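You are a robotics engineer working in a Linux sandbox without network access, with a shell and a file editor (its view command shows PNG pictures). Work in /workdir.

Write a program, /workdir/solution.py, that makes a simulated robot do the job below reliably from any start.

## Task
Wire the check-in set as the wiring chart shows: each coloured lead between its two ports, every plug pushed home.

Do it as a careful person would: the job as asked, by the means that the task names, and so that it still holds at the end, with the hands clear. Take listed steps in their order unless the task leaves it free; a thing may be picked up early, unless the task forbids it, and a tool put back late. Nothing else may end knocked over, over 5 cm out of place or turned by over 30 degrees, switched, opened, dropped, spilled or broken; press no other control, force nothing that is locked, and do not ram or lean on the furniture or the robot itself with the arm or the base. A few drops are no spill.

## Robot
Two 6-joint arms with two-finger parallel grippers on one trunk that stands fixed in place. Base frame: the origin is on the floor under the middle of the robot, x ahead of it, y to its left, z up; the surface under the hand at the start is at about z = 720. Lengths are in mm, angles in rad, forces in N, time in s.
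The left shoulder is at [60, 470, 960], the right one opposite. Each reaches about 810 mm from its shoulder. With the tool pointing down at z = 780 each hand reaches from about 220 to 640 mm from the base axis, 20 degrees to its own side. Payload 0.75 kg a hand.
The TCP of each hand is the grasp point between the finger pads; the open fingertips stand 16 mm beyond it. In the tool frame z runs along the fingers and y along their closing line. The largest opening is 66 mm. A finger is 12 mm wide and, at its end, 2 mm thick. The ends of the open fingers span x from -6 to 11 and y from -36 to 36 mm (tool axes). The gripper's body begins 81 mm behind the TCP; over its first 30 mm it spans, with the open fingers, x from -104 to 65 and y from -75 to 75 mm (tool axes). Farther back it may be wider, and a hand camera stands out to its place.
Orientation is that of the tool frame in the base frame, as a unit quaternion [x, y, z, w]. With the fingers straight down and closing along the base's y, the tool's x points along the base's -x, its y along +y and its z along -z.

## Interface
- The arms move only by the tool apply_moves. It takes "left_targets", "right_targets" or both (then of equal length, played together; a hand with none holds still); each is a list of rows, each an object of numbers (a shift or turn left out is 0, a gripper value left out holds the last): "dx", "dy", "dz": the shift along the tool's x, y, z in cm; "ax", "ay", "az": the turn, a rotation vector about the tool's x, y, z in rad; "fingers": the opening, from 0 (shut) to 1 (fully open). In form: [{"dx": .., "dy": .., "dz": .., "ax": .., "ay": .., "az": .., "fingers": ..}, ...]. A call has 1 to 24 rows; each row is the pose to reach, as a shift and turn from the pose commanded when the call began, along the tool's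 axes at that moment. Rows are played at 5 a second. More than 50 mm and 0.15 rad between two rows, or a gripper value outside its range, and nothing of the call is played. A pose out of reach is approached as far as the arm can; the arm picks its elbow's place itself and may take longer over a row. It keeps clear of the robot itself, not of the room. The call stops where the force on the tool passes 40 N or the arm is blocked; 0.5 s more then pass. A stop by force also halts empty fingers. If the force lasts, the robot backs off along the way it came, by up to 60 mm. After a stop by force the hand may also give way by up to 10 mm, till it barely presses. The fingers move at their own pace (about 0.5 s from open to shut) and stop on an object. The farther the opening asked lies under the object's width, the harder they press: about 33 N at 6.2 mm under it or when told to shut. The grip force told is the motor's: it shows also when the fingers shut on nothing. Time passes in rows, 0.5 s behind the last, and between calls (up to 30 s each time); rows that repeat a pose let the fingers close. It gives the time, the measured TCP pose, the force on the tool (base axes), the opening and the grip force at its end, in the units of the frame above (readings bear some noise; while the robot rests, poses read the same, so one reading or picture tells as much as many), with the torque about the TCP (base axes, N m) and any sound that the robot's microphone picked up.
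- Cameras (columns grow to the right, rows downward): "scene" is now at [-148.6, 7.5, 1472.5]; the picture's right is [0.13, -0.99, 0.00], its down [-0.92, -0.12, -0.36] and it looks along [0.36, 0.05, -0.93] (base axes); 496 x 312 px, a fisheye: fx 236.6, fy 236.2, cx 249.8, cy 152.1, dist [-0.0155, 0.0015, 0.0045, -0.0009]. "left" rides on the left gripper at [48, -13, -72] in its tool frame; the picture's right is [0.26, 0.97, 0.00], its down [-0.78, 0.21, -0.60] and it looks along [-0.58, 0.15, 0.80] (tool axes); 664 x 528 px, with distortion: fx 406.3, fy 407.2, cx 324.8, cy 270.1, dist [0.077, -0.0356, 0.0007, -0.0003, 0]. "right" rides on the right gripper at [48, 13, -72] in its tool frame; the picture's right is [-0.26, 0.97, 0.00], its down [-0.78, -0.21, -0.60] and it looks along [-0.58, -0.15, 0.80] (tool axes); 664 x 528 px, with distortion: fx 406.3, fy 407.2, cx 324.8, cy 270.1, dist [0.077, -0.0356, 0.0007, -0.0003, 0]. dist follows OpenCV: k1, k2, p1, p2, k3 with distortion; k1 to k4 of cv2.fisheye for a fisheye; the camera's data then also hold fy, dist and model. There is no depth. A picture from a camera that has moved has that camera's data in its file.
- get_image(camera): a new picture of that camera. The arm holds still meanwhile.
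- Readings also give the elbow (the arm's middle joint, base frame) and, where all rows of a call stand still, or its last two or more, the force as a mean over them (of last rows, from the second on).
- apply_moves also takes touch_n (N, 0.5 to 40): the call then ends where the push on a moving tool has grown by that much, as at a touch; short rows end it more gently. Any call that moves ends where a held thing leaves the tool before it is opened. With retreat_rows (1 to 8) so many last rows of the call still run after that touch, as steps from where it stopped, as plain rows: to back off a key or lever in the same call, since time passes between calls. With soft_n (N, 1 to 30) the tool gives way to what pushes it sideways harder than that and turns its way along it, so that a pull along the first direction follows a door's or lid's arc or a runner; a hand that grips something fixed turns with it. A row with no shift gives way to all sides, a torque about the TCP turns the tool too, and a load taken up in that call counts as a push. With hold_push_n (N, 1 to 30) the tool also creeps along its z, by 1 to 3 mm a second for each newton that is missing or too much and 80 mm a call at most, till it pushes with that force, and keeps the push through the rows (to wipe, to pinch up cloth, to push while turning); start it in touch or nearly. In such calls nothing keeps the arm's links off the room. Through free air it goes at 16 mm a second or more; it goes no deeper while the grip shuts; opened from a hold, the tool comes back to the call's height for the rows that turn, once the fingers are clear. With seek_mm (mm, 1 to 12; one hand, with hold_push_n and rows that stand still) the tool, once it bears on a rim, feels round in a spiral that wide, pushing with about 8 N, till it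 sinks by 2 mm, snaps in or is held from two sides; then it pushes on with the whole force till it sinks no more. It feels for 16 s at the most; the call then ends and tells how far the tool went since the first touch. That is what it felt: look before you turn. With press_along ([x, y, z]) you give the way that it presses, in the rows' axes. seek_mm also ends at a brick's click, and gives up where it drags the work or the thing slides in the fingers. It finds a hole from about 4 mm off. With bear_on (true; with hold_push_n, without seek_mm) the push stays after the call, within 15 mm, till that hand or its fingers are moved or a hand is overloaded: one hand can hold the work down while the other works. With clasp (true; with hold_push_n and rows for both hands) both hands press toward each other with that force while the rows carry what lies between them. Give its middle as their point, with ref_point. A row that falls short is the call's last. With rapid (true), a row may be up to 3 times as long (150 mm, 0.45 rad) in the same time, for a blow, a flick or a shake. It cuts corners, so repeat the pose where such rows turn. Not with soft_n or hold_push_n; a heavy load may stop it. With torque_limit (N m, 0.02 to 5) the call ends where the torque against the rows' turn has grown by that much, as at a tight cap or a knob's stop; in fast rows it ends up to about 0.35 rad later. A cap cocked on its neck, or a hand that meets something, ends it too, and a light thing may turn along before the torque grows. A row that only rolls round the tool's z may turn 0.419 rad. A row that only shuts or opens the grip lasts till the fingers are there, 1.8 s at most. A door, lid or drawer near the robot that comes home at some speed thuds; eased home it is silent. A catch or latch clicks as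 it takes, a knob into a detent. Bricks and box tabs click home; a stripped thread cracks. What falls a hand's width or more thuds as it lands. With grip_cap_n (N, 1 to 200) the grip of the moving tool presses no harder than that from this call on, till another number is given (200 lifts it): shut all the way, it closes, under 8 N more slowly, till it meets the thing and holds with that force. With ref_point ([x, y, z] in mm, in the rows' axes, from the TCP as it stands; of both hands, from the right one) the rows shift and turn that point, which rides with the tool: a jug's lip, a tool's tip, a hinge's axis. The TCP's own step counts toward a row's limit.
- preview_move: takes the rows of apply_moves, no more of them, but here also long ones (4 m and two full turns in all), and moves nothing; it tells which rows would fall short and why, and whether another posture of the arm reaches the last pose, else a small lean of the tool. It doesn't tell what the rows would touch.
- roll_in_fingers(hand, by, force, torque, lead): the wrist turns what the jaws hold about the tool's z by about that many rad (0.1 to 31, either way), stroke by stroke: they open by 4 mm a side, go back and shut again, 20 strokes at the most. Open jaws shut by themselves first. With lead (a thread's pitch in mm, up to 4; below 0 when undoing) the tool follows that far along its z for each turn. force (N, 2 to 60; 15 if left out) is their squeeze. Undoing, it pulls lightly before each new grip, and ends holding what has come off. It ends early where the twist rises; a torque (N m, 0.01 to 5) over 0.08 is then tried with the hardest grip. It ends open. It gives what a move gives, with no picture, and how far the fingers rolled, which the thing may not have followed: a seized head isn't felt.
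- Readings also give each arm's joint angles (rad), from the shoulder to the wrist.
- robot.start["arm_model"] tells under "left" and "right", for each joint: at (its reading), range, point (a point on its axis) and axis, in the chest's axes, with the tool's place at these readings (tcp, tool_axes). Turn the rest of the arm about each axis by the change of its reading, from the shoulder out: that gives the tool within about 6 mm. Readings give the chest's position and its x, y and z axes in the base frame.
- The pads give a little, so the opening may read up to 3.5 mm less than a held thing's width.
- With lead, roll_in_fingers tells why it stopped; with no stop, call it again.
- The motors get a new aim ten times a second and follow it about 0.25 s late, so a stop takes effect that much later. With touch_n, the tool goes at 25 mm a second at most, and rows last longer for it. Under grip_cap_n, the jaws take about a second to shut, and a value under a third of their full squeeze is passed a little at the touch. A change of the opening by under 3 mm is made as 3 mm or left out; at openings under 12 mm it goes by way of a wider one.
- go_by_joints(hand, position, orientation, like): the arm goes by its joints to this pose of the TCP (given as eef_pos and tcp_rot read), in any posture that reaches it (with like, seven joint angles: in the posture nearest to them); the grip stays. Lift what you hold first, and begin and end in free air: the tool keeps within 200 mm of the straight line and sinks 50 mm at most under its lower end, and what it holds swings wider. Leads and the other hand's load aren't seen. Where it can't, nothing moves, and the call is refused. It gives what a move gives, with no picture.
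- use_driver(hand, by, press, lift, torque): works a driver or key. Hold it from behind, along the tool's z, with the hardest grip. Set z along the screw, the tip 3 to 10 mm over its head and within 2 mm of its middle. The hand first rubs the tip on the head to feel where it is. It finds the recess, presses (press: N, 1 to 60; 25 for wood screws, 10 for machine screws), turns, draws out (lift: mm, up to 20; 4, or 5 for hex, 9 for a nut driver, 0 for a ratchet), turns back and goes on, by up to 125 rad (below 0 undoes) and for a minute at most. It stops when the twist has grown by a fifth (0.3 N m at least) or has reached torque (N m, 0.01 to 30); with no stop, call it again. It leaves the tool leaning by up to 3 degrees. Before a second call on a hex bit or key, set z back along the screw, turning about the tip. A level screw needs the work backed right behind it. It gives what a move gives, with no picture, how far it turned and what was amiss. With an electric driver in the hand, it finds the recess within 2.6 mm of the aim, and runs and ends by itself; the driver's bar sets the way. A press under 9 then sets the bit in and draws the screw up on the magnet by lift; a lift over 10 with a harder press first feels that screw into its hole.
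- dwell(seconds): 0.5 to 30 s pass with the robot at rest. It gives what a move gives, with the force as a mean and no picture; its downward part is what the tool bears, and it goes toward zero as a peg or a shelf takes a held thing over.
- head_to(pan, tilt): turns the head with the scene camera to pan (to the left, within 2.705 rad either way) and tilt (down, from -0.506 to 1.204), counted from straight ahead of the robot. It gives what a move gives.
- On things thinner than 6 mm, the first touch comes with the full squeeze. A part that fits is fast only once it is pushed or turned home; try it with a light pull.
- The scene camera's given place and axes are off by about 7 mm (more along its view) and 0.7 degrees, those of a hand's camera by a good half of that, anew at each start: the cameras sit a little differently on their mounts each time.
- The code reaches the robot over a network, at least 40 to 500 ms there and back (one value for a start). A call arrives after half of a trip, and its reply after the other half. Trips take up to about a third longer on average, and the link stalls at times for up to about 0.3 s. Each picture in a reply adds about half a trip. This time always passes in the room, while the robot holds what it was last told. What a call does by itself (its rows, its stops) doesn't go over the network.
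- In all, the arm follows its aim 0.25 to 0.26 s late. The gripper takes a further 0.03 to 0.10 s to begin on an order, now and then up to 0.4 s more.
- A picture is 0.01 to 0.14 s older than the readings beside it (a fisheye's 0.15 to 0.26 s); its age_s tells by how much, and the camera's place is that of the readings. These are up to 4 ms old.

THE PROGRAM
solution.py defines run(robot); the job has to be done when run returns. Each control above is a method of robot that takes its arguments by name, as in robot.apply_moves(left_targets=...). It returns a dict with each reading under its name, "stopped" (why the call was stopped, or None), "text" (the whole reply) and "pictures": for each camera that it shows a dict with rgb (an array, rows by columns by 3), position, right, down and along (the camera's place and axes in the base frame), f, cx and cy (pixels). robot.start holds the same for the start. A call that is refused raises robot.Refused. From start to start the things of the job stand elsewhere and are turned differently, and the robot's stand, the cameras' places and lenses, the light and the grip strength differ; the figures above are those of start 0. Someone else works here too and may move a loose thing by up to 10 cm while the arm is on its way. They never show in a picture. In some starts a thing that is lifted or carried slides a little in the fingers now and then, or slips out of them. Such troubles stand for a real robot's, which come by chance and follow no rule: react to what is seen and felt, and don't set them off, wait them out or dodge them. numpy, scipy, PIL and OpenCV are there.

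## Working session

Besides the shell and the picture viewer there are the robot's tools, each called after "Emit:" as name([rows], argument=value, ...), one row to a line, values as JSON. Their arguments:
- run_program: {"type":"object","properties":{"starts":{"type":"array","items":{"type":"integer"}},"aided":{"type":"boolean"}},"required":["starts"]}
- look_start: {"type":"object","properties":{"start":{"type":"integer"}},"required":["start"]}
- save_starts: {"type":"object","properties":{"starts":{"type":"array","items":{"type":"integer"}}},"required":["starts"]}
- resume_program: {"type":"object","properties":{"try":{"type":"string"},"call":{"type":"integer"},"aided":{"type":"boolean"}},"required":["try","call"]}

Start 0 reads:
time_s: 0.0
left_eef_pos: [346.2, 68.4, 992.8]
left_tcp_rot: [0.001, 1.0, 0.009, -0.006]
left_contact_force: [0.0, -0.1, -0.3]
left_torque: [-0.01, -0.04, 0.02]
left_width: 65.9
left_gripper_force: 0.1
left_joint angles: [0.951, 0.506, 0.0, 1.068, 0.0, 1.588, 0.949]
left_elbow: [174.9, 308.9, 1193.9]
right_eef_pos: [355.9, -218.4, 1068.2]
right_tcp_rot: [-0.001, 1.0, -0.007, -0.009]
right_contact_force: [0.2, -0.3, -0.6]
right_torque: [-0.03, -0.03, 0.03]
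right_width: 65.9
right_gripper_force: 0.0
right_joint angles: [0.703, 0.115, 0.0, 1.401, 0.002, 1.649, 0.7]
right_elbow: [130.9, -410.1, 1250.9]
chest position: [0.2, -0.0, 960.0]
chest axes: [[1.0, -0.0002, 0.0], [0.0002, 1.0, 0.0], [0.0, 0.0, 1.0]]
head pan, tilt: [0.127, 1.201]
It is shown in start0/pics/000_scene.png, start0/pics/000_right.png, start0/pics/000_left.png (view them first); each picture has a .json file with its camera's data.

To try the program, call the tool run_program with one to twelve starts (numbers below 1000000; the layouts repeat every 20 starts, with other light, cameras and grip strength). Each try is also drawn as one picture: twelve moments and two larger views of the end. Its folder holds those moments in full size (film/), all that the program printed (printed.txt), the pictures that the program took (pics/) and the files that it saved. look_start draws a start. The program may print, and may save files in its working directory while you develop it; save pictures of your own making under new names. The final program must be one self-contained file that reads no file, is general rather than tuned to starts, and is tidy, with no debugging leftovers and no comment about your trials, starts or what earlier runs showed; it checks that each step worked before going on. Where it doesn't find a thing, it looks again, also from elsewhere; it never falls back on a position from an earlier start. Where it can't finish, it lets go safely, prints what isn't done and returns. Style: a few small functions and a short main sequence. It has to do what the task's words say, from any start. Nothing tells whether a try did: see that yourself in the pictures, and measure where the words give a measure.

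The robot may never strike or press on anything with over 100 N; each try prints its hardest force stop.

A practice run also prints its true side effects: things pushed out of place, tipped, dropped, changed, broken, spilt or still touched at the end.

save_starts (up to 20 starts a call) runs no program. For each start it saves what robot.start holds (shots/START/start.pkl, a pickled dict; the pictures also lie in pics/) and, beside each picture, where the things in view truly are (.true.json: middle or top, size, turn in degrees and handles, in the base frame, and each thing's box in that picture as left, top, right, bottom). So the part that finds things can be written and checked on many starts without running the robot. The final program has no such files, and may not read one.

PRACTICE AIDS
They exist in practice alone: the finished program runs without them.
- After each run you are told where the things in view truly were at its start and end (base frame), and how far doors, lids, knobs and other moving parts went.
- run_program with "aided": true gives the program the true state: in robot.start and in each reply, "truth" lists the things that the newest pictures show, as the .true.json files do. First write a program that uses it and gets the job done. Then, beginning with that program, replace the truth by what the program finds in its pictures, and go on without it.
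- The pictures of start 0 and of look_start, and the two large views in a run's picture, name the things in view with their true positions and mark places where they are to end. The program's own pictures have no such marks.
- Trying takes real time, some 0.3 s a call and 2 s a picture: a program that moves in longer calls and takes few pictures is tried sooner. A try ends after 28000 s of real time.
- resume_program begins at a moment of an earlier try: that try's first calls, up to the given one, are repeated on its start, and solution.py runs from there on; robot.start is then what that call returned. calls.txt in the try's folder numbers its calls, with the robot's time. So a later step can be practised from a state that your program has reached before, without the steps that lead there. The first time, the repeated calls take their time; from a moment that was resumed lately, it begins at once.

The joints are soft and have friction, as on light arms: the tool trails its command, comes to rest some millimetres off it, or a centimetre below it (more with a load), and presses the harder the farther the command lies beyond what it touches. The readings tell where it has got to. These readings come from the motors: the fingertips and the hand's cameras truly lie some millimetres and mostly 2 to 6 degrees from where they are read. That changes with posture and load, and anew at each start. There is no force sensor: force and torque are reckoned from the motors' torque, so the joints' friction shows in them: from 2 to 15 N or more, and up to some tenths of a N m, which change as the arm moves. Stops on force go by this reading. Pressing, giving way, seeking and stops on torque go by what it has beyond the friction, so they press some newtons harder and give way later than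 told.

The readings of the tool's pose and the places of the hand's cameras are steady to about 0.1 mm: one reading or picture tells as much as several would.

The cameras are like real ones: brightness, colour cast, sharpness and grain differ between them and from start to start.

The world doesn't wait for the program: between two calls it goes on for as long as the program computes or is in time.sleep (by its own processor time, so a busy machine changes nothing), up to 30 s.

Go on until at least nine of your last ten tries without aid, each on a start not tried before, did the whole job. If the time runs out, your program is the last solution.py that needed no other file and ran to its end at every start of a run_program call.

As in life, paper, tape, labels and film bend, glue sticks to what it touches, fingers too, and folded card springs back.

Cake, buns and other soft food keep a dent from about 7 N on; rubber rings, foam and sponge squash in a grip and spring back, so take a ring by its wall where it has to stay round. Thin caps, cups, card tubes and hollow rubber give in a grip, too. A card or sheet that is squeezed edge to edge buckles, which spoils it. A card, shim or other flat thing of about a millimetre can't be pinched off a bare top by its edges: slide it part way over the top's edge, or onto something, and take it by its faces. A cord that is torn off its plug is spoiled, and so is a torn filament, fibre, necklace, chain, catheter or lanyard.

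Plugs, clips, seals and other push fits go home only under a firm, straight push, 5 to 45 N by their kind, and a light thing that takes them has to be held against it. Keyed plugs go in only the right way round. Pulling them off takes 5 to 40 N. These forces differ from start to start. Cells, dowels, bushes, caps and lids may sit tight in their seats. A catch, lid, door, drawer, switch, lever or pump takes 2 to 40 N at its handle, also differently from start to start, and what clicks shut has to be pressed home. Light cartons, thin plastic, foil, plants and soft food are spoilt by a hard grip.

```bash
cd /workdir; ls -laR . | head -50; cat start0/pics/*.json; nproc; free -g; python3 -c "import cv2, numpy, scipy; print(cv2.__version__, numpy.__version__, scipy.__version__)"; python3 --version; pip list 2>/dev/null
```

```text
.:
total 16
drwxr-xr-x  4 agent agent 4096 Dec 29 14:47 .
drwxr-xr-x 22 root  root  4096 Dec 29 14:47 ..
drwxr-xr-x  2 agent agent 4096 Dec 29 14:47 pics
drwxr-xr-x  3 agent agent 4096 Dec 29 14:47 start0

./pics:
total 8
drwxr-xr-x 2 agent agent 4096 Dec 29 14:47 .
drwxr-xr-x 4 agent agent 4096 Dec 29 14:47 ..

./start0:
total 12
drwxr-xr-x 3 agent agent 4096 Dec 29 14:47 .
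drwxr-xr-x 4 agent agent 4096 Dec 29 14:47 ..
drwxr-xr-x 2 agent agent 4096 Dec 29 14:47 pics

./start0/pics:
total 1168
drwxr-xr-x 2 agent agent   4096 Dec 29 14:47 .
drwxr-xr-x 3 agent agent   4096 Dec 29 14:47 ..
-rw-r--r-- 1 agent agent    272 Jan  1  1970 000_left.json
-rw-r--r-- 1 agent agent 488452 Jan  1  1970 000_left.png
-rw-r--r-- 1 agent agent    277 Jan  1  1970 000_right.json
-rw-r--r-- 1 agent agent 448574 Jan  1  1970 000_right.png
-rw-r--r-- 1 agent agent    270 Jan  1  1970 000_scene.json
-rw-r--r-- 1 agent agent 231740 Jan  1  1970 000_scene.png
{"position": [298.2, 54.0, 1065.4], "right": [-0.2533, 0.9672, 0.0202], "down": [0.7828, 0.1927, 0.5917], "along": [0.5683, 0.1656, -0.806], "f": 406.3, "cx": 324.8, "cy": 270.1, "fy": 407.2, "dist": [0.077, -0.0356, 0.0007, -0.0003, 0], "model": "radial", "age_s": 0.024}{"position": [308.7, -206.1, 1140.7], "right": [0.2548, 0.9669, -0.0167], "down": [0.7856, -0.1968, 0.5866], "along": [0.5639, -0.1625, -0.8097], "f": 406.3, "cx": 324.8, "cy": 270.1, "fy": 407.2, "dist": [0.077, -0.0356, 0.0007, -0.0003, 0], "model": "radial", "age_s": 0.035}{"position": [-148.6, 7.5, 1472.5], "right": [0.1265, -0.992, 0.0], "down": [-0.9246, -0.1179, -0.3624], "along": [0.3594, 0.0458, -0.932], "f": 236.6, "cx": 249.8, "cy": 152.1, "fy": 236.2, "dist": [-0.0155, 0.0015, 0.0045, -0.0009], "model": "fisheye", "age_s": 0.209}2
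               total        used        free      shared  buff/cache   available
Mem:               3           0           3           0           0           3
Swap:              0           0           0
4.12.0 2.3.5 1.16.1
Python 3.13.15
```

View /workdir/start0/pics/000_scene.png

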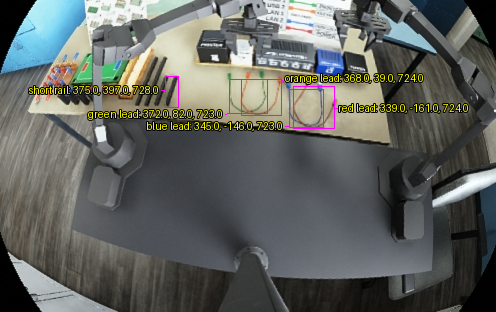

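View /workdir/start0/pics/000_right.png

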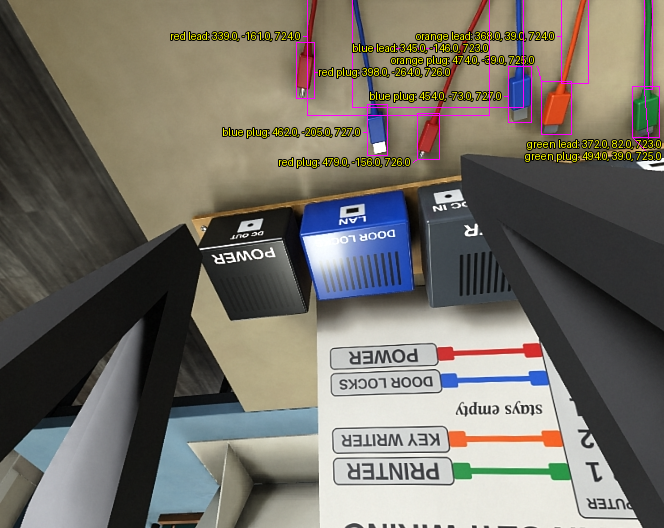

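View /workdir/start0/pics/000_left.png

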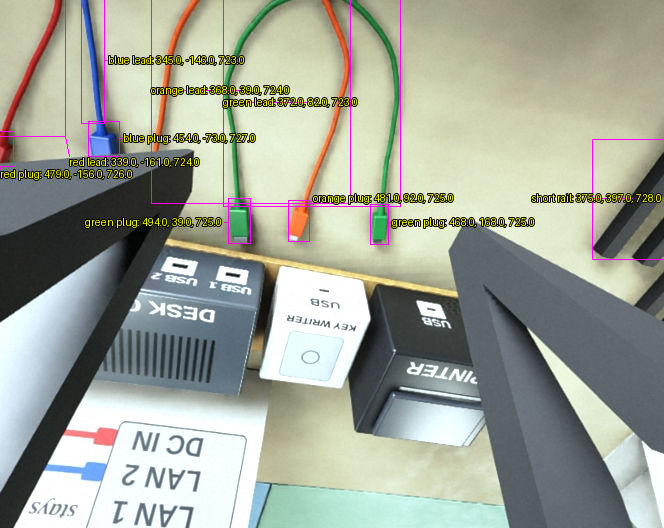

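Emit:
save_starts(starts=[0,1,2,3,4,5,6,7,8,9,10,11,12,13,14,15,16,17,18,19])

```text
shots/0: start.pkl, pics/000_scene.true.json, pics/000_right.true.json, pics/000_left.true.json
shots/1: start.pkl, pics/000_scene.true.json, pics/000_right.true.json, pics/000_left.true.json
shots/2: start.pkl, pics/000_scene.true.json, pics/000_right.true.json, pics/000_left.true.json
shots/3: start.pkl, pics/000_scene.true.json, pics/000_right.true.json, pics/000_left.true.json
shots/4: start.pkl, pics/000_scene.true.json, pics/000_right.true.json, pics/000_left.true.json
shots/5: start.pkl, pics/000_scene.true.json, pics/000_right.true.json, pics/000_left.true.json
shots/6: start.pkl, pics/000_scene.true.json, pics/000_right.true.json, pics/000_left.true.json
shots/7: start.pkl, pics/000_scene.true.json, pics/000_right.true.json, pics/000_left.true.json
shots/8: start.pkl, pics/000_scene.true.json, pics/000_right.true.json, pics/000_left.true.json
shots/9: start.pkl, pics/000_scene.true.json, pics/000_right.true.json, pics/000_left.true.json
shots/10: start.pkl, pics/000_scene.true.json, pics/000_right.true.json, pics/000_left.true.json
shots/11: start.pkl, pics/000_scene.true.json, pics/000_right.true.json, pics/000_left.true.json
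shots/12: start.pkl, pics/000_scene.true.json, pics/000_right.true.json, pics/000_left.true.json
shots/13: start.pkl, pics/000_scene.true.json, pics/000_right.true.json, pics/000_left.true.json
shots/14: start.pkl, pics/000_scene.true.json, pics/000_right.true.json, pics/000_left.true.json
shots/15: start.pkl, pics/000_scene.true.json, pics/000_right.true.json, pics/000_left.true.json
shots/16: start.pkl, pics/000_scene.true.json, pics/000_right.true.json, pics/000_left.true.json
shots/17: start.pkl, pics/000_scene.true.json, pics/000_right.true.json, pics/000_left.true.json
shots/18: start.pkl, pics/000_scene.true.json, pics/000_right.true.json, pics/000_left.true.json
shots/19: start.pkl, pics/000_scene.true.json, pics/000_right.true.json, pics/000_left.true.json
```

Emit:
look_start(start=1)

```text
time_s: 0.0
left_eef_pos: [348.9, 50.6, 991.4]
left_tcp_rot: [0.003, 1.0, 0.01, -0.007]
left_contact_force: [-1.0, 0.5, -1.4]
left_torque: [-0.05, -0.03, -0.01]
left_width: 66.0
left_gripper_force: 0.0
left_joint angles: [0.967, 0.579, 0.0, 0.948, 0.0, 1.639, 0.962]
left_elbow: [182.0, 294.3, 1177.9]
right_eef_pos: [353.4, -285.0, 993.4]
right_tcp_rot: [-0.001, 1.0, -0.005, -0.008]
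right_contact_force: [0.9, -0.8, 0.3]
right_torque: [0.02, 0.01, -0.01]
right_width: 66.0
right_gripper_force: 0.0
right_joint angles: [0.562, -0.003, 0.0, 1.799, 0.0, 1.365, 0.56]
right_elbow: [108.9, -439.0, 1259.9]
chest position: [0.1, 0.0, 960.1]
chest axes: [[1.0, -0.0002, 0.0], [0.0002, 1.0, 0.0], [0.0, 0.0, 1.0]]
head pan, tilt: [0.209, 0.881]
pictures: runs/002_start1/pics/000_scene.png, runs/002_start1/pics/000_right.png, runs/002_start1/pics/000_left.png
```

View /workdir/runs/002_start1/pics/000_scene.png

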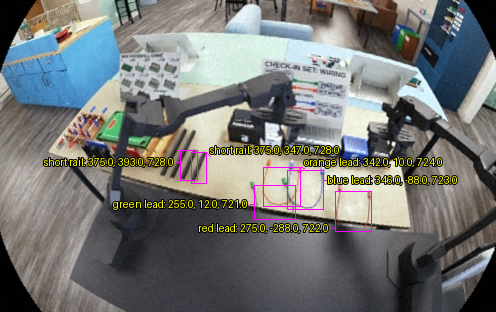

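```bash
cd /workdir; mkdir -p dev tmp; cat > dev/mont.py <<'E'
import pickle, numpy as np, cv2
for g in range(5):
    rows=[]
    for s in range(4*g,4*g+4):
        d=pickle.load(open(f'shots/{s}/start.pkl','rb'))
        P=d['pictures']
        sc=cv2.resize(P['scene']['rgb'],(int(496*528/312),528),interpolation=cv2.INTER_CUBIC)
        l=P['left']['rgb'][::-1,::-1]; r=P['right']['rgb'][::-1,::-1]
        row=np.hstack([sc,l,r]).copy()
        cv2.putText(row,str(s),(10,40),0,1.4,(255,255,0),3)
        rows.append(row)
    cv2.imwrite(f'tmp/m{g}.png',np.vstack(rows)[...,::-1])
E
python3 dev/mont.py
```

```text
(no output)
```

View /workdir/tmp/m0.png

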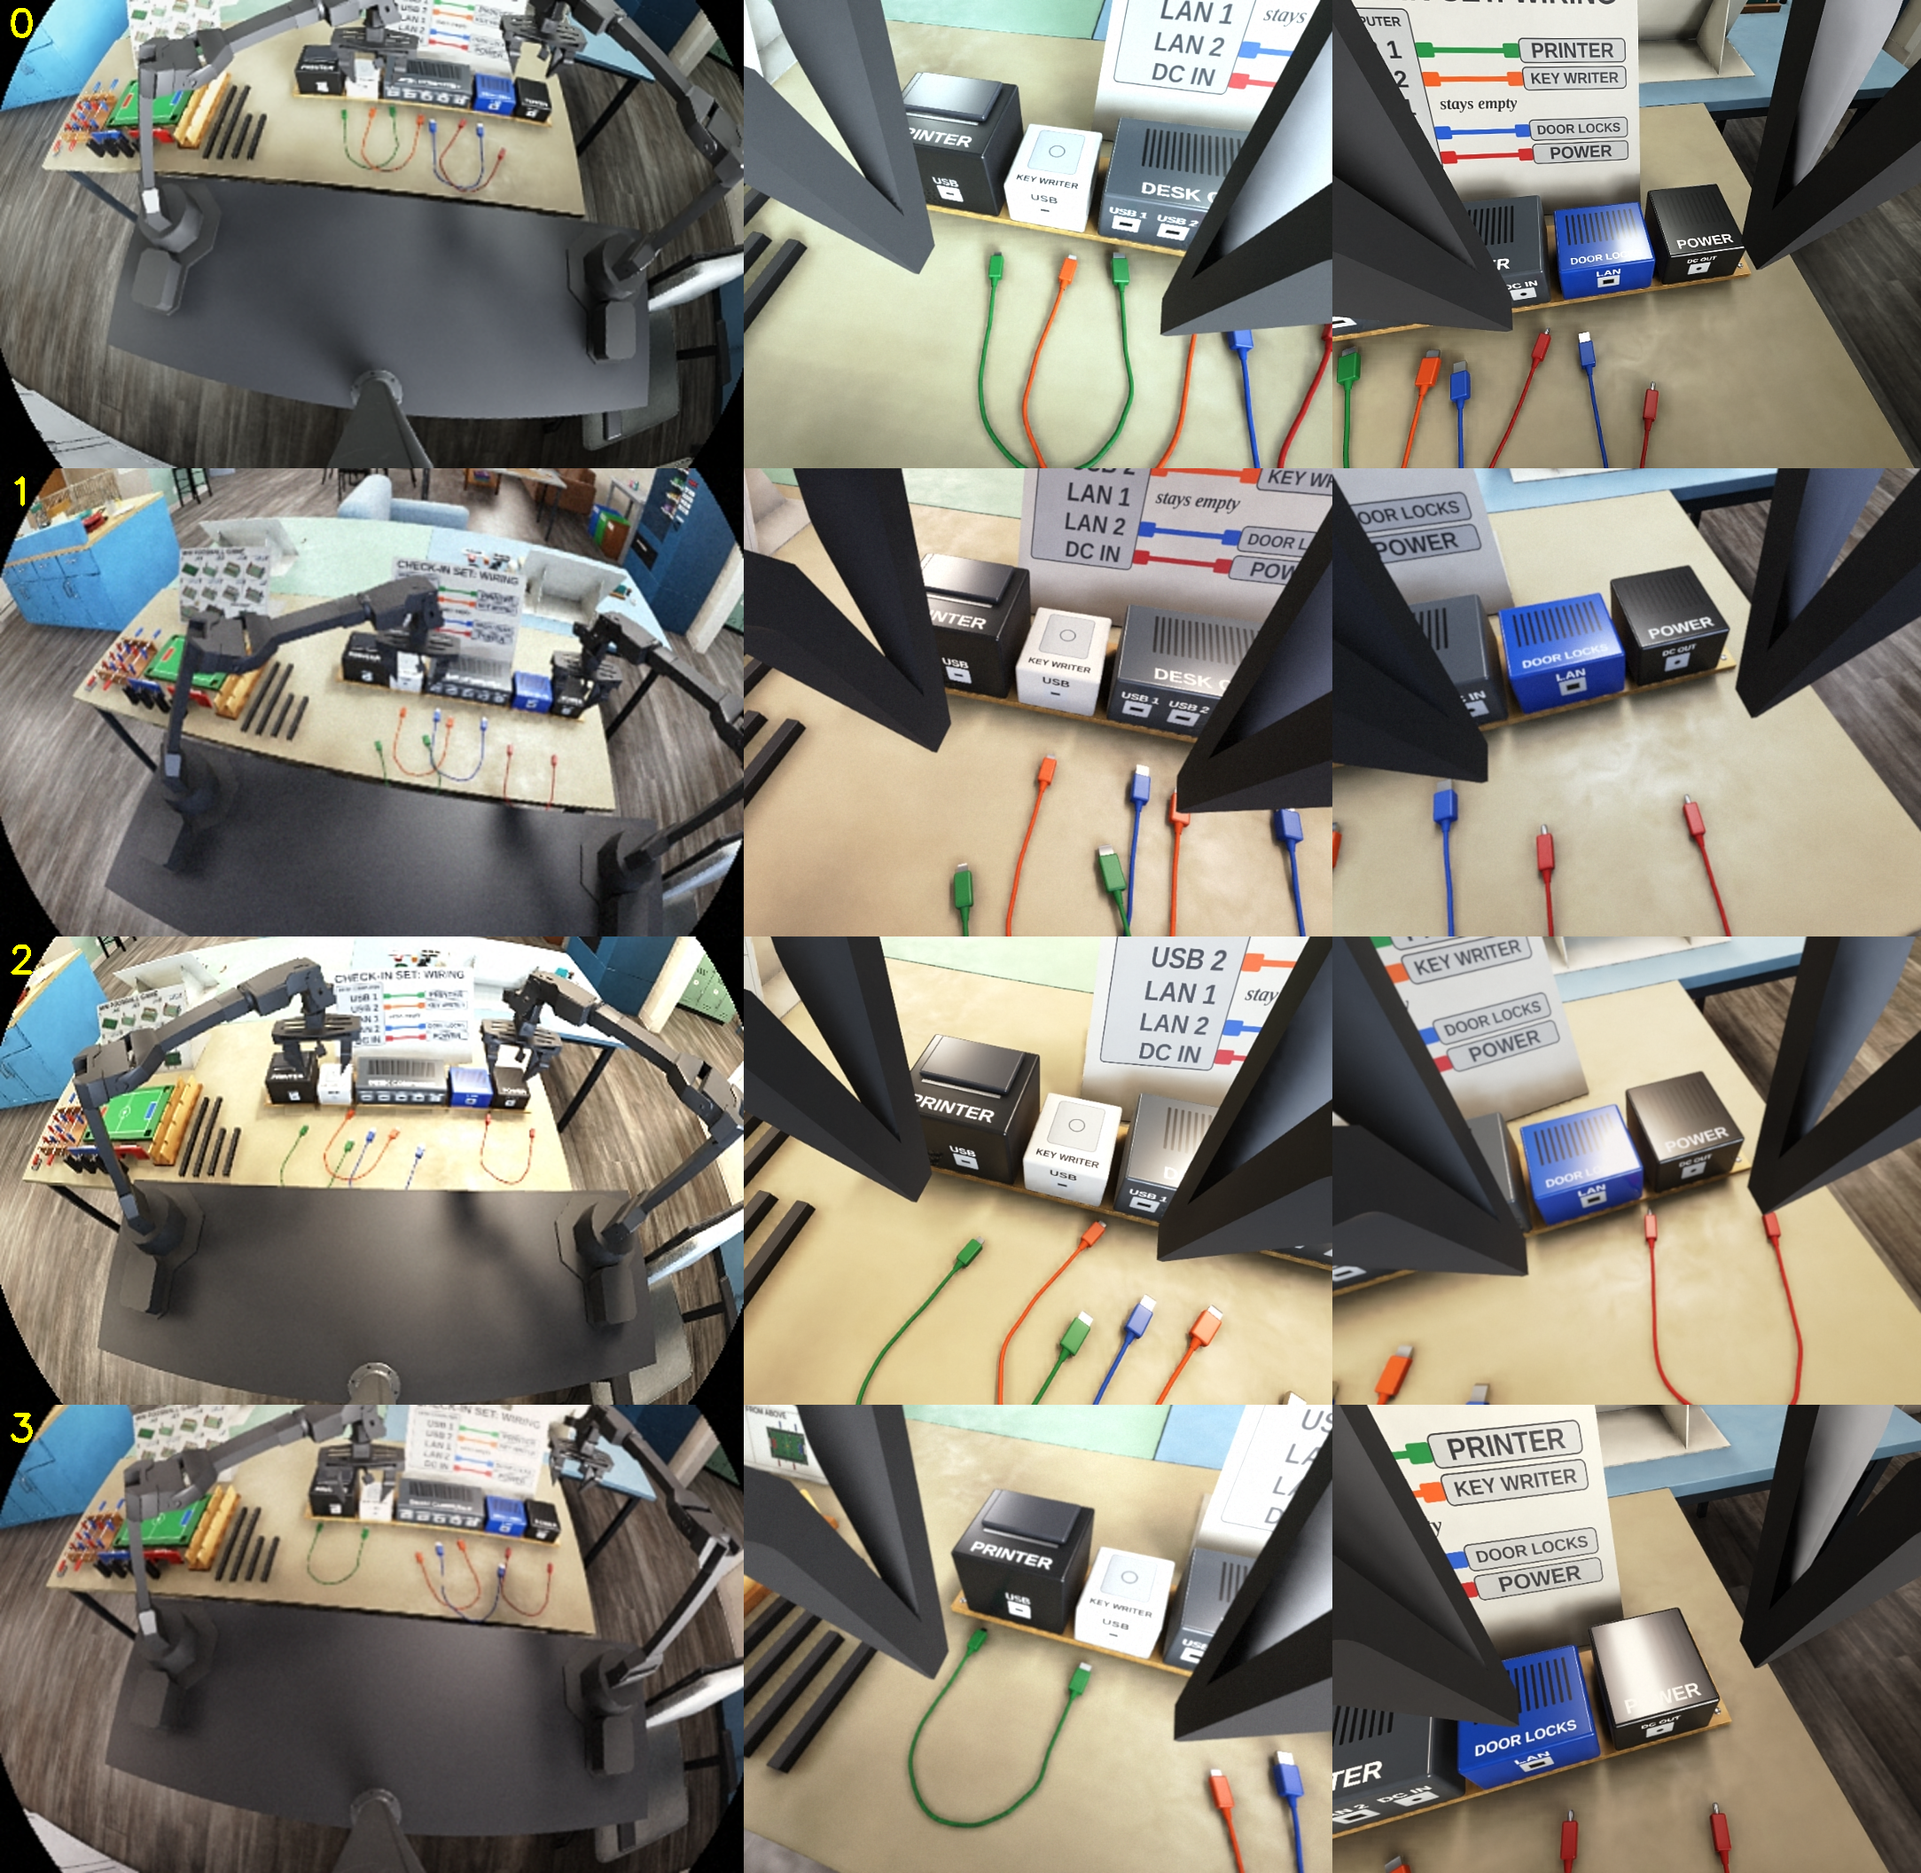

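```bash
cd /workdir; cat > dev/mont2.py <<'E'
import pickle, numpy as np, cv2
ims=[]
for s in range(20):
    d=pickle.load(open(f'shots/{s}/start.pkl','rb'))
    P=d['pictures']
    sc=P['scene']['rgb'].copy()
    cv2.putText(sc,str(s),(10,30),0,1,(255,255,0),2)
    ims.append(sc)
    print(s,d['head pan, tilt'] if 'head pan, tilt' in d else '', d['left_eef_pos'],d['right_eef_pos'],d['chest position'],P['scene']['position'],P['left']['f'],P['right']['f'],P['left']['rgb'].shape, P['scene']['rgb'].shape)
cv2.imwrite('tmp/sc.png',np.vstack([np.hstack(ims[i*4:i*4+4]) for i in range(5)])[...,::-1])
E
python3 dev/mont2.py
```

```text
0 [0.127, 1.201] [346.2, 68.4, 992.8] [355.9, -218.4, 1068.2] [0.2, -0.0, 960.0] [-148.6    7.5 1472.5] 406.3 406.3 (528, 664, 3) (312, 496, 3)
1 [0.209, 0.881] [348.9, 50.6, 991.4] [353.4, -285.0, 993.4] [0.1, 0.0, 960.1] [-127.1   17.  1495.1] 406.3 406.3 (528, 664, 3) (312, 496, 3)
2 [0.03, 1.049] [335.2, 110.5, 1015.5] [339.7, -243.4, 1019.4] [0.1, -0.2, 959.9] [-136.4    2.2 1482.4] 406.3 406.3 (528, 664, 3) (312, 496, 3)
3 [0.108, 1.161] [343.7, 80.7, 1009.1] [470.2, -361.3, 1016.8] [0.1, -0.0, 960.1] [-145.3    6.6 1474.9] 406.3 406.3 (528, 664, 3) (312, 496, 3)
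4 [-0.607, 1.201] [280.5, 69.6, 1061.4] [343.6, -238.0, 1082.3] [-0.0, 0.0, 960.1] [-158.6  -33.6 1472.5] 406.3 406.3 (528, 664, 3) (312, 496, 3)
5 [-0.232, 0.768] [347.5, 60.7, 998.5] [306.5, -176.3, 1076.2] [0.1, 0.1, 960.2] [-121.4  -20.1 1504.8] 406.3 406.3 (528, 664, 3) (312, 496, 3)
6 [0.3, 1.136] [286.1, 40.1, 1038.6] [349.9, -227.8, 1057.4] [-0.1, 0.1, 960.2] [-145.9   18.9 1476.4] 406.3 406.3 (528, 664, 3) (312, 496, 3)
7 [-0.428, 1.049] [281.7, 66.9, 1049.7] [424.1, -260.7, 1004.6] [0.0, -0.0, 959.8] [-142.8  -29.2 1482.3] 406.3 406.3 (528, 664, 3) (312, 496, 3)
8 [-0.033, 0.843] [279.0, 77.7, 1080.9] [440.7, -269.7, 983.6] [-0.0, 0.0, 959.9] [-123.    -2.8 1498.4] 406.3 406.3 (528, 664, 3) (312, 496, 3)
9 [-0.34, 1.201] [340.0, 95.5, 1035.8] [315.3, -159.9, 1042.6] [0.0, 0.1, 960.2] [-151.5  -19.6 1472.5] 406.3 406.3 (528, 664, 3) (312, 496, 3)
10 [-0.672, 1.014] [333.0, 117.8, 1037.9] [355.2, -220.1, 1011.4] [0.1, -0.2, 960.1] [-149.8  -45.5 1484.8] 406.3 406.3 (528, 664, 3) (312, 496, 3)
11 [0.079, 0.909] [345.4, 72.2, 1006.6] [391.6, -376.9, 1063.5] [-0.0, 0.1, 960.0] [-127.2    6.3 1492.9] 406.3 406.3 (528, 664, 3) (312, 496, 3)
12 [-0.347, 1.201] [338.9, 100.0, 988.5] [365.7, -201.2, 1030.7] [-0.0, 0.1, 960.0] [-151.7  -20.1 1472.6] 406.3 406.3 (528, 664, 3) (312, 496, 3)
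13 [0.017, 0.998] [343.6, 79.9, 1010.7] [360.4, -211.1, 1012.2] [0.0, 0.1, 959.9] [-1.329e+02  1.300e+00  1.486e+03] 406.3 406.3 (528, 664, 3) (312, 496, 3)
14 [0.222, 0.614] [281.2, 65.9, 1063.6] [359.1, -213.1, 1063.2] [0.1, -0.0, 960.2] [-114.7   20.8 1518.9] 406.3 406.3 (528, 664, 3) (312, 496, 3)
15 [0.044, 1.141] [351.2, 17.5, 950.7] [348.6, -230.8, 1018.3] [0.0, -0.0, 960.0] [-143.5    2.8 1476.2] 406.3 406.3 (528, 664, 3) (312, 496, 3)
16 [0.106, 0.873] [344.0, 77.3, 983.2] [357.4, -216.0, 1049.0] [-0.1, 0.0, 960.0] [-125.3    8.7 1495.8] 406.3 406.3 (528, 664, 3) (312, 496, 3)
17 [-0.576, 1.201] [345.6, 73.6, 1005.4] [345.7, -234.3, 979.6] [0.0, 0.1, 959.9] [-157.7  -32.  1472.6] 406.3 406.3 (528, 664, 3) (312, 496, 3)
18 [-0.091, 1.012] [344.2, 76.4, 973.6] [412.0, -231.4, 984.6] [-0.2, 0.2, 960.0] [-134.1   -6.6 1485. ] 406.3 406.3 (528, 664, 3) (312, 496, 3)
19 [-0.463, 0.759] [338.2, 102.4, 1000.8] [309.4, -171.8, 1070.0] [0.1, -0.1, 960.0] [-127.9  -39.4 1505.6] 406.3 406.3 (528, 664, 3) (312, 496, 3)
```

View /workdir/tmp/sc.png

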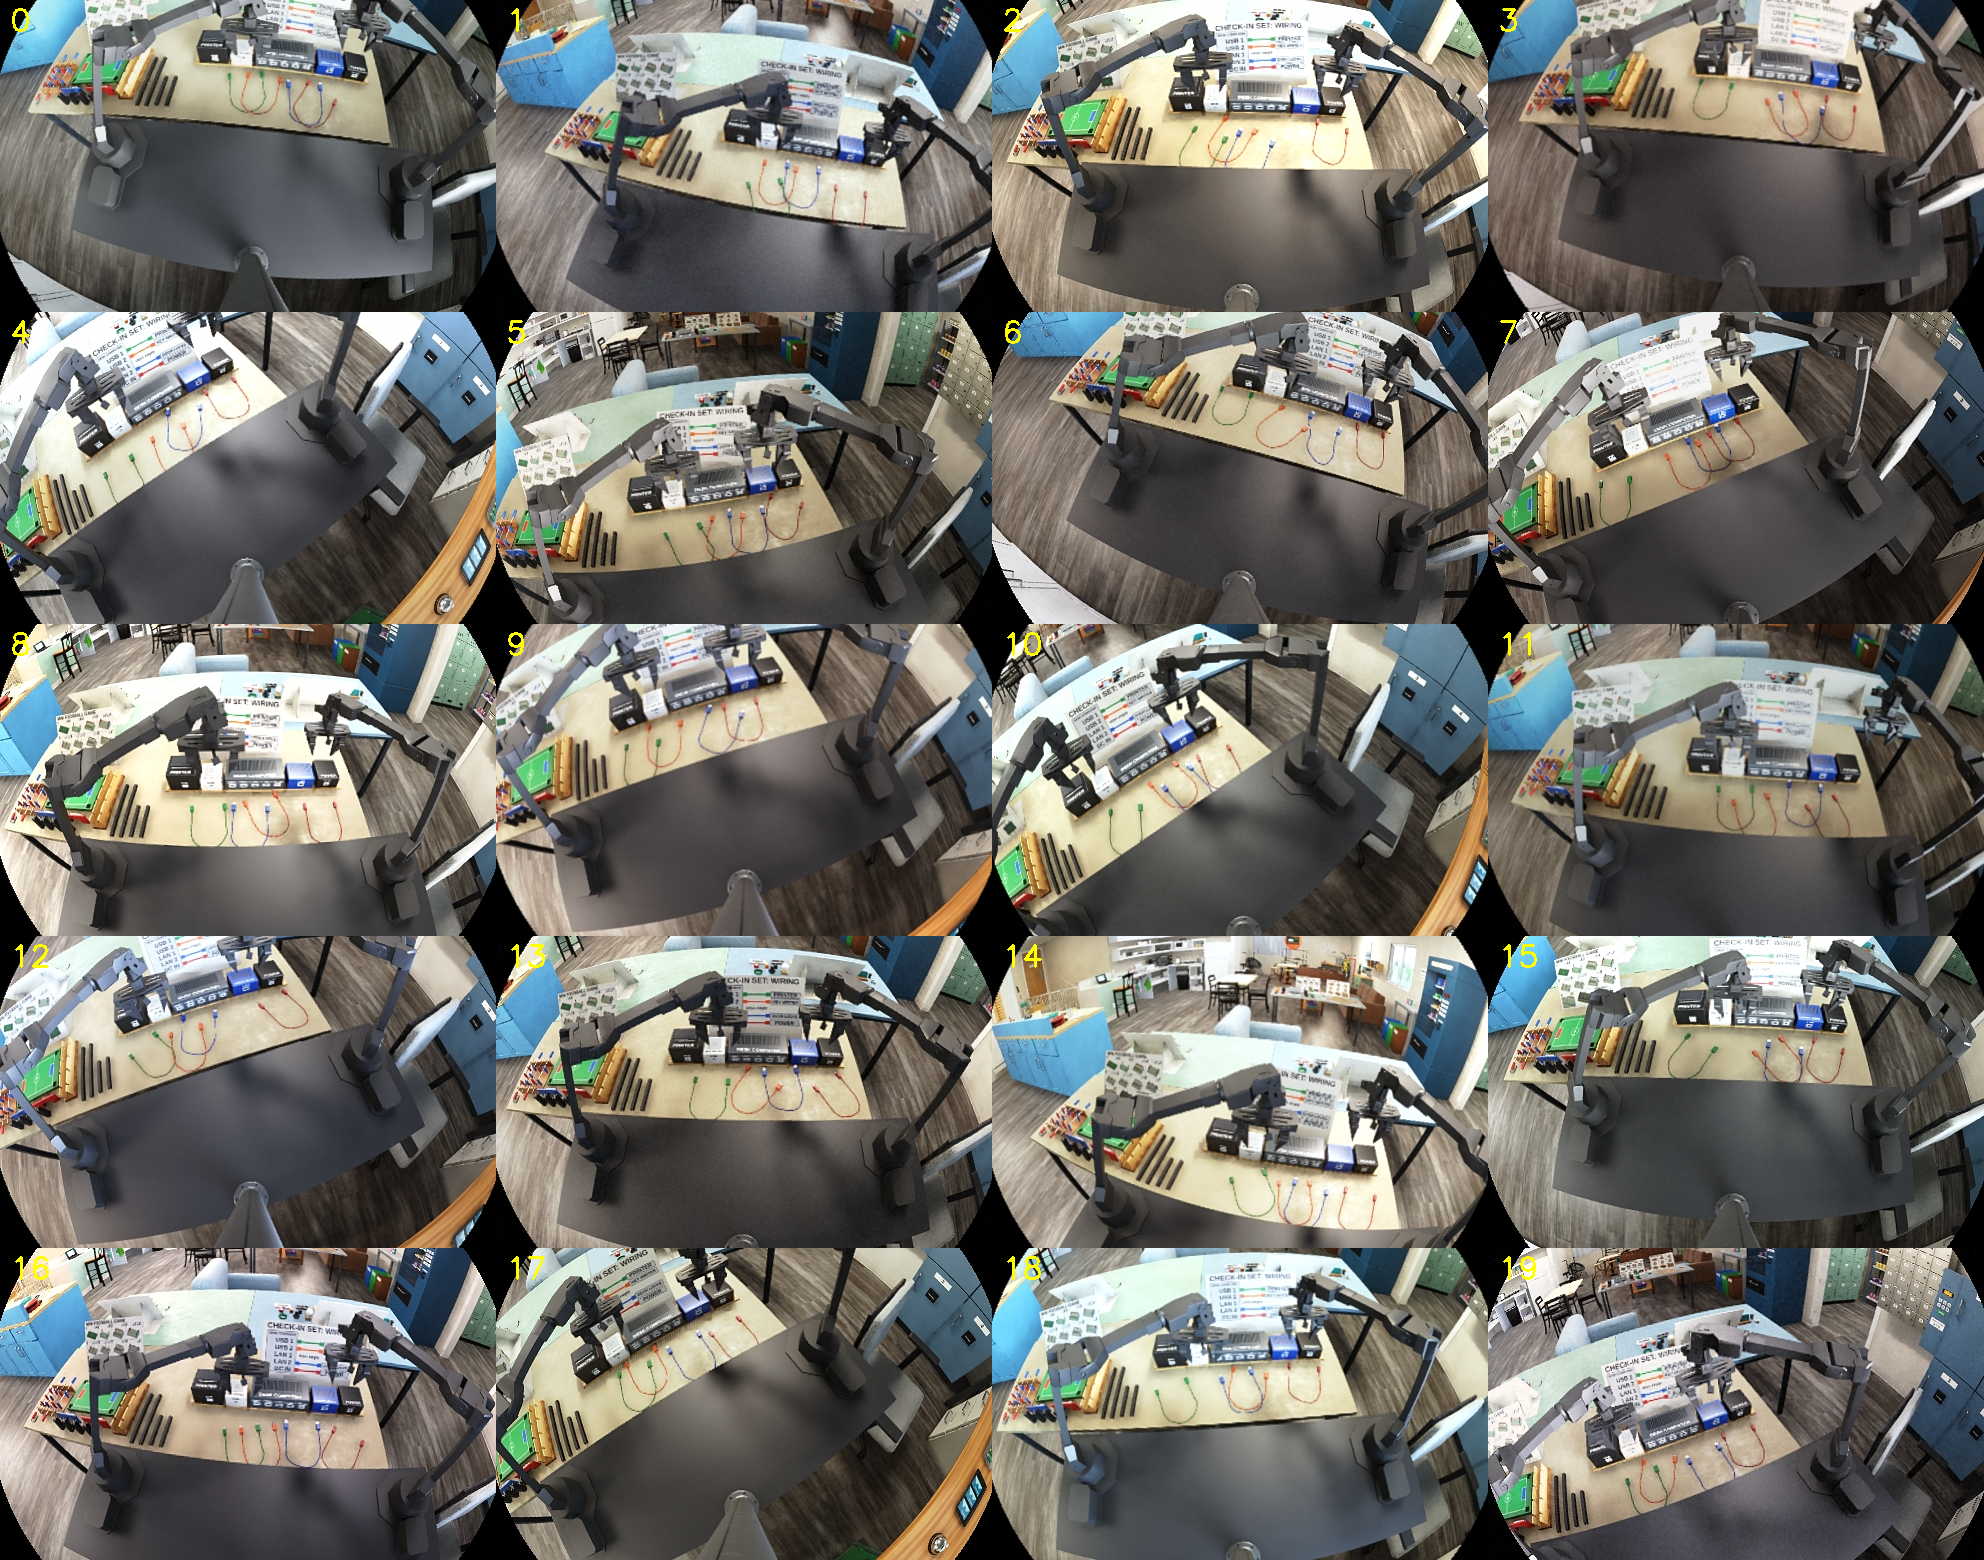

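```bash
cd /workdir; cat > dev/t1.py <<'E'
import json
for s in range(20):
    T={}
    for c in ['scene','left','right']:
        for t in json.load(open(f'shots/{s}/pics/000_{c}.true.json'))['things']:
            T[(t['name'],tuple(t['centre']))]=t
    print(s, ' | '.join(f"{t['name'][0]}{int(t['size'][0])} {int(t['centre'][0])},{int(t['centre'][1])} {int(t['yaw'])}" + ('' if t['tilt']==90 else f" t{t['tilt']}")+('' if t['foot_top_z'][0]==720 else f" z{t['foot_top_z']}") for t in T.values() if 'plug' in t['name']), set(t['name'] for t in T.values() if 'plug' not in t['name'] and 'lead' not in t['name']))
E
python3 dev/t1.py
cat > dev/mont3.py <<'E'
import pickle, numpy as np, cv2
ims=[]
for s in range(4,20):
    d=pickle.load(open(f'shots/{s}/start.pkl','rb'))
    P=d['pictures']
    for c in ['left','right']:
        im=cv2.resize(P[c]['rgb'][::-1,::-1],None,fx=.5,fy=.5,interpolation=cv2.INTER_AREA)
        cv2.putText(im,str(s),(10,30),0,1,(255,255,0),2)
        ims.append(im)
ims+= [ims[0]*0]*4
cv2.imwrite('tmp/sc.png',np.vstack([np.hstack(ims[i*6:i*6+6]) for i in range(6)])[...,::-1])
E
python3 dev/mont3.py
```

```text
0 g14 468,168 -78 | g17 494,39 -79 | o14 481,92 -94 | o17 474,-39 -97 | b16 454,-73 -85 | b16 462,-205 -88 | r13 479,-156 -113 | r13 398,-264 -111 {'short rail'}
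1 g14 336,113 -65 | g17 378,-5 -67 t85 z[719.0, 734.0] | o14 455,70 -92 | o17 449,-62 -94 | b16 461,-24 -91 | b16 458,-156 -91 | r13 392,-233 -96 | r13 379,-364 -96 {'short rail'}
2 g14 394,206 -111 | g17 348,82 -110 | o14 448,85 -117 | o17 388,-32 -117 | b16 378,27 -110 | b16 333,-97 -110 | r13 445,-292 -107 | r13 406,-418 -107 {'short rail'}
3 g14 494,232 -95 | g17 482,100 -95 | o14 415,-51 -70 | o17 476,-167 -72 | b16 448,-105 -81 | r13 471,-304 -103 | r13 441,-433 -103 {'wiring chart', 'short rail'}
4 g14 366,273 -91 | g17 363,141 -91 | o14 379,35 -99 | o17 359,-96 -99 | b16 451,-72 -116 | b16 392,-191 -116 | r13 444,-246 -95 | r13 432,-378 -95 set()
5 g14 355,173 -69 | g17 378,38 -71 | o14 401,-14 -111 t89 | o17 391,-134 -108 | b16 409,-84 -96 | b16 394,-215 -96 | r13 458,-272 -125 | r13 382,-380 -125 {'wiring chart', 'short rail'}
6 g14 504,299 -89 | g17 506,167 -89 | o14 479,29 -124 | o17 406,-82 -124 | b16 480,-98 -106 | b16 443,-224 -106 | r13 498,-308 -88 | r13 503,-440 -88 {'short rail'}
7 g14 409,323 -103 | g17 380,194 -103 | o14 413,23 -88 | o17 418,-109 -88 | b16 447,-75 -88 | b16 451,-206 -88 | r13 441,-163 -83 | r13 457,-294 -83 {'wiring chart'}
8 g14 389,204 -85 | g17 400,73 -85 | o14 412,-9 -70 | o17 457,-133 -70 | b16 394,37 -94 | b16 386,-95 -93 | r13 391,-249 -89 | r13 394,-381 -89 set()
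9 g14 396,284 -102 | g17 364,148 -106 | o14 448,175 -103 | o17 418,47 -103 | b16 438,-76 -122 | b16 369,-188 -122 | r13 435,-136 -98 | r13 417,-267 -98 {'short rail'}
10 g14 411,164 -117 | g17 352,46 -117 | o14 411,-35 -82 | o17 433,-165 -82 | b16 361,-75 -84 | b16 378,-203 -85 | r13 394,-254 -105 | r13 360,-381 -105 {'short rail'}
11 g14 411,128 -85 | g17 422,-3 -85 | o14 354,63 -72 | o17 394,-63 -72 | b16 454,-153 -97 | b16 440,-285 -96 | r13 403,-343 -68 {'short rail'}
12 g14 406,284 -61 | g17 470,169 -61 | o14 437,105 -95 t88 | o17 430,-19 -96 | b16 502,39 -105 | b16 467,-88 -106 | r13 445,-276 -70 | r13 490,-400 -70 {'short rail'}
13 g14 400,200 -93 | g17 392,68 -93 | o14 460,-11 -119 | o17 373,-133 -126 t88 | b16 438,-76 -88 | b16 455,-209 -83 | r13 367,-282 -59 | r13 436,-395 -59 {'wiring chart', 'short rail'}
14 g14 365,173 -64 | g17 429,57 -60 | o14 391,-6 -81 | o17 412,-127 -85 | b16 406,-68 -99 | b16 375,-196 -102 | r13 394,-277 -103 | r13 365,-405 -103 set()
15 g14 422,208 -118 | g17 360,91 -118 | o14 348,-67 -54 t88 | o17 425,-174 -55 | b16 392,-119 -101 | b16 367,-250 -94 t89 | r13 432,-316 -111 | r13 384,-439 -111 {'wiring chart', 'short rail'}
16 g14 351,156 -75 | g17 384,28 -75 | o14 364,92 -77 | o17 394,-37 -77 | b16 406,-82 -88 | b16 410,-214 -88 | r13 401,-282 -117 | r13 341,-400 -117 {'wiring chart', 'short rail'}
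17 g14 429,160 -103 | g17 396,31 -99 | o14 450,115 -91 | o17 447,-17 -92 | b16 401,-63 -90 | b16 402,-195 -90 | r13 376,-237 -87 | r13 382,-369 -87 {'wiring chart', 'short rail'}
18 g14 406,299 -68 | g17 456,176 -68 | o14 496,-19 -103 | o17 452,-152 -100 | b16 444,31 -78 | b16 477,-91 -74 | r13 500,-259 -101 | r13 474,-389 -101 {'wiring chart', 'short rail'}
19 g14 375,185 -89 | g17 389,57 -87 | o14 439,101 -113 | o17 401,-26 -110 | b16 372,-75 -85 | b16 383,-207 -85 | r13 426,-248 -97 | r13 411,-379 -97 {'short rail'}
```

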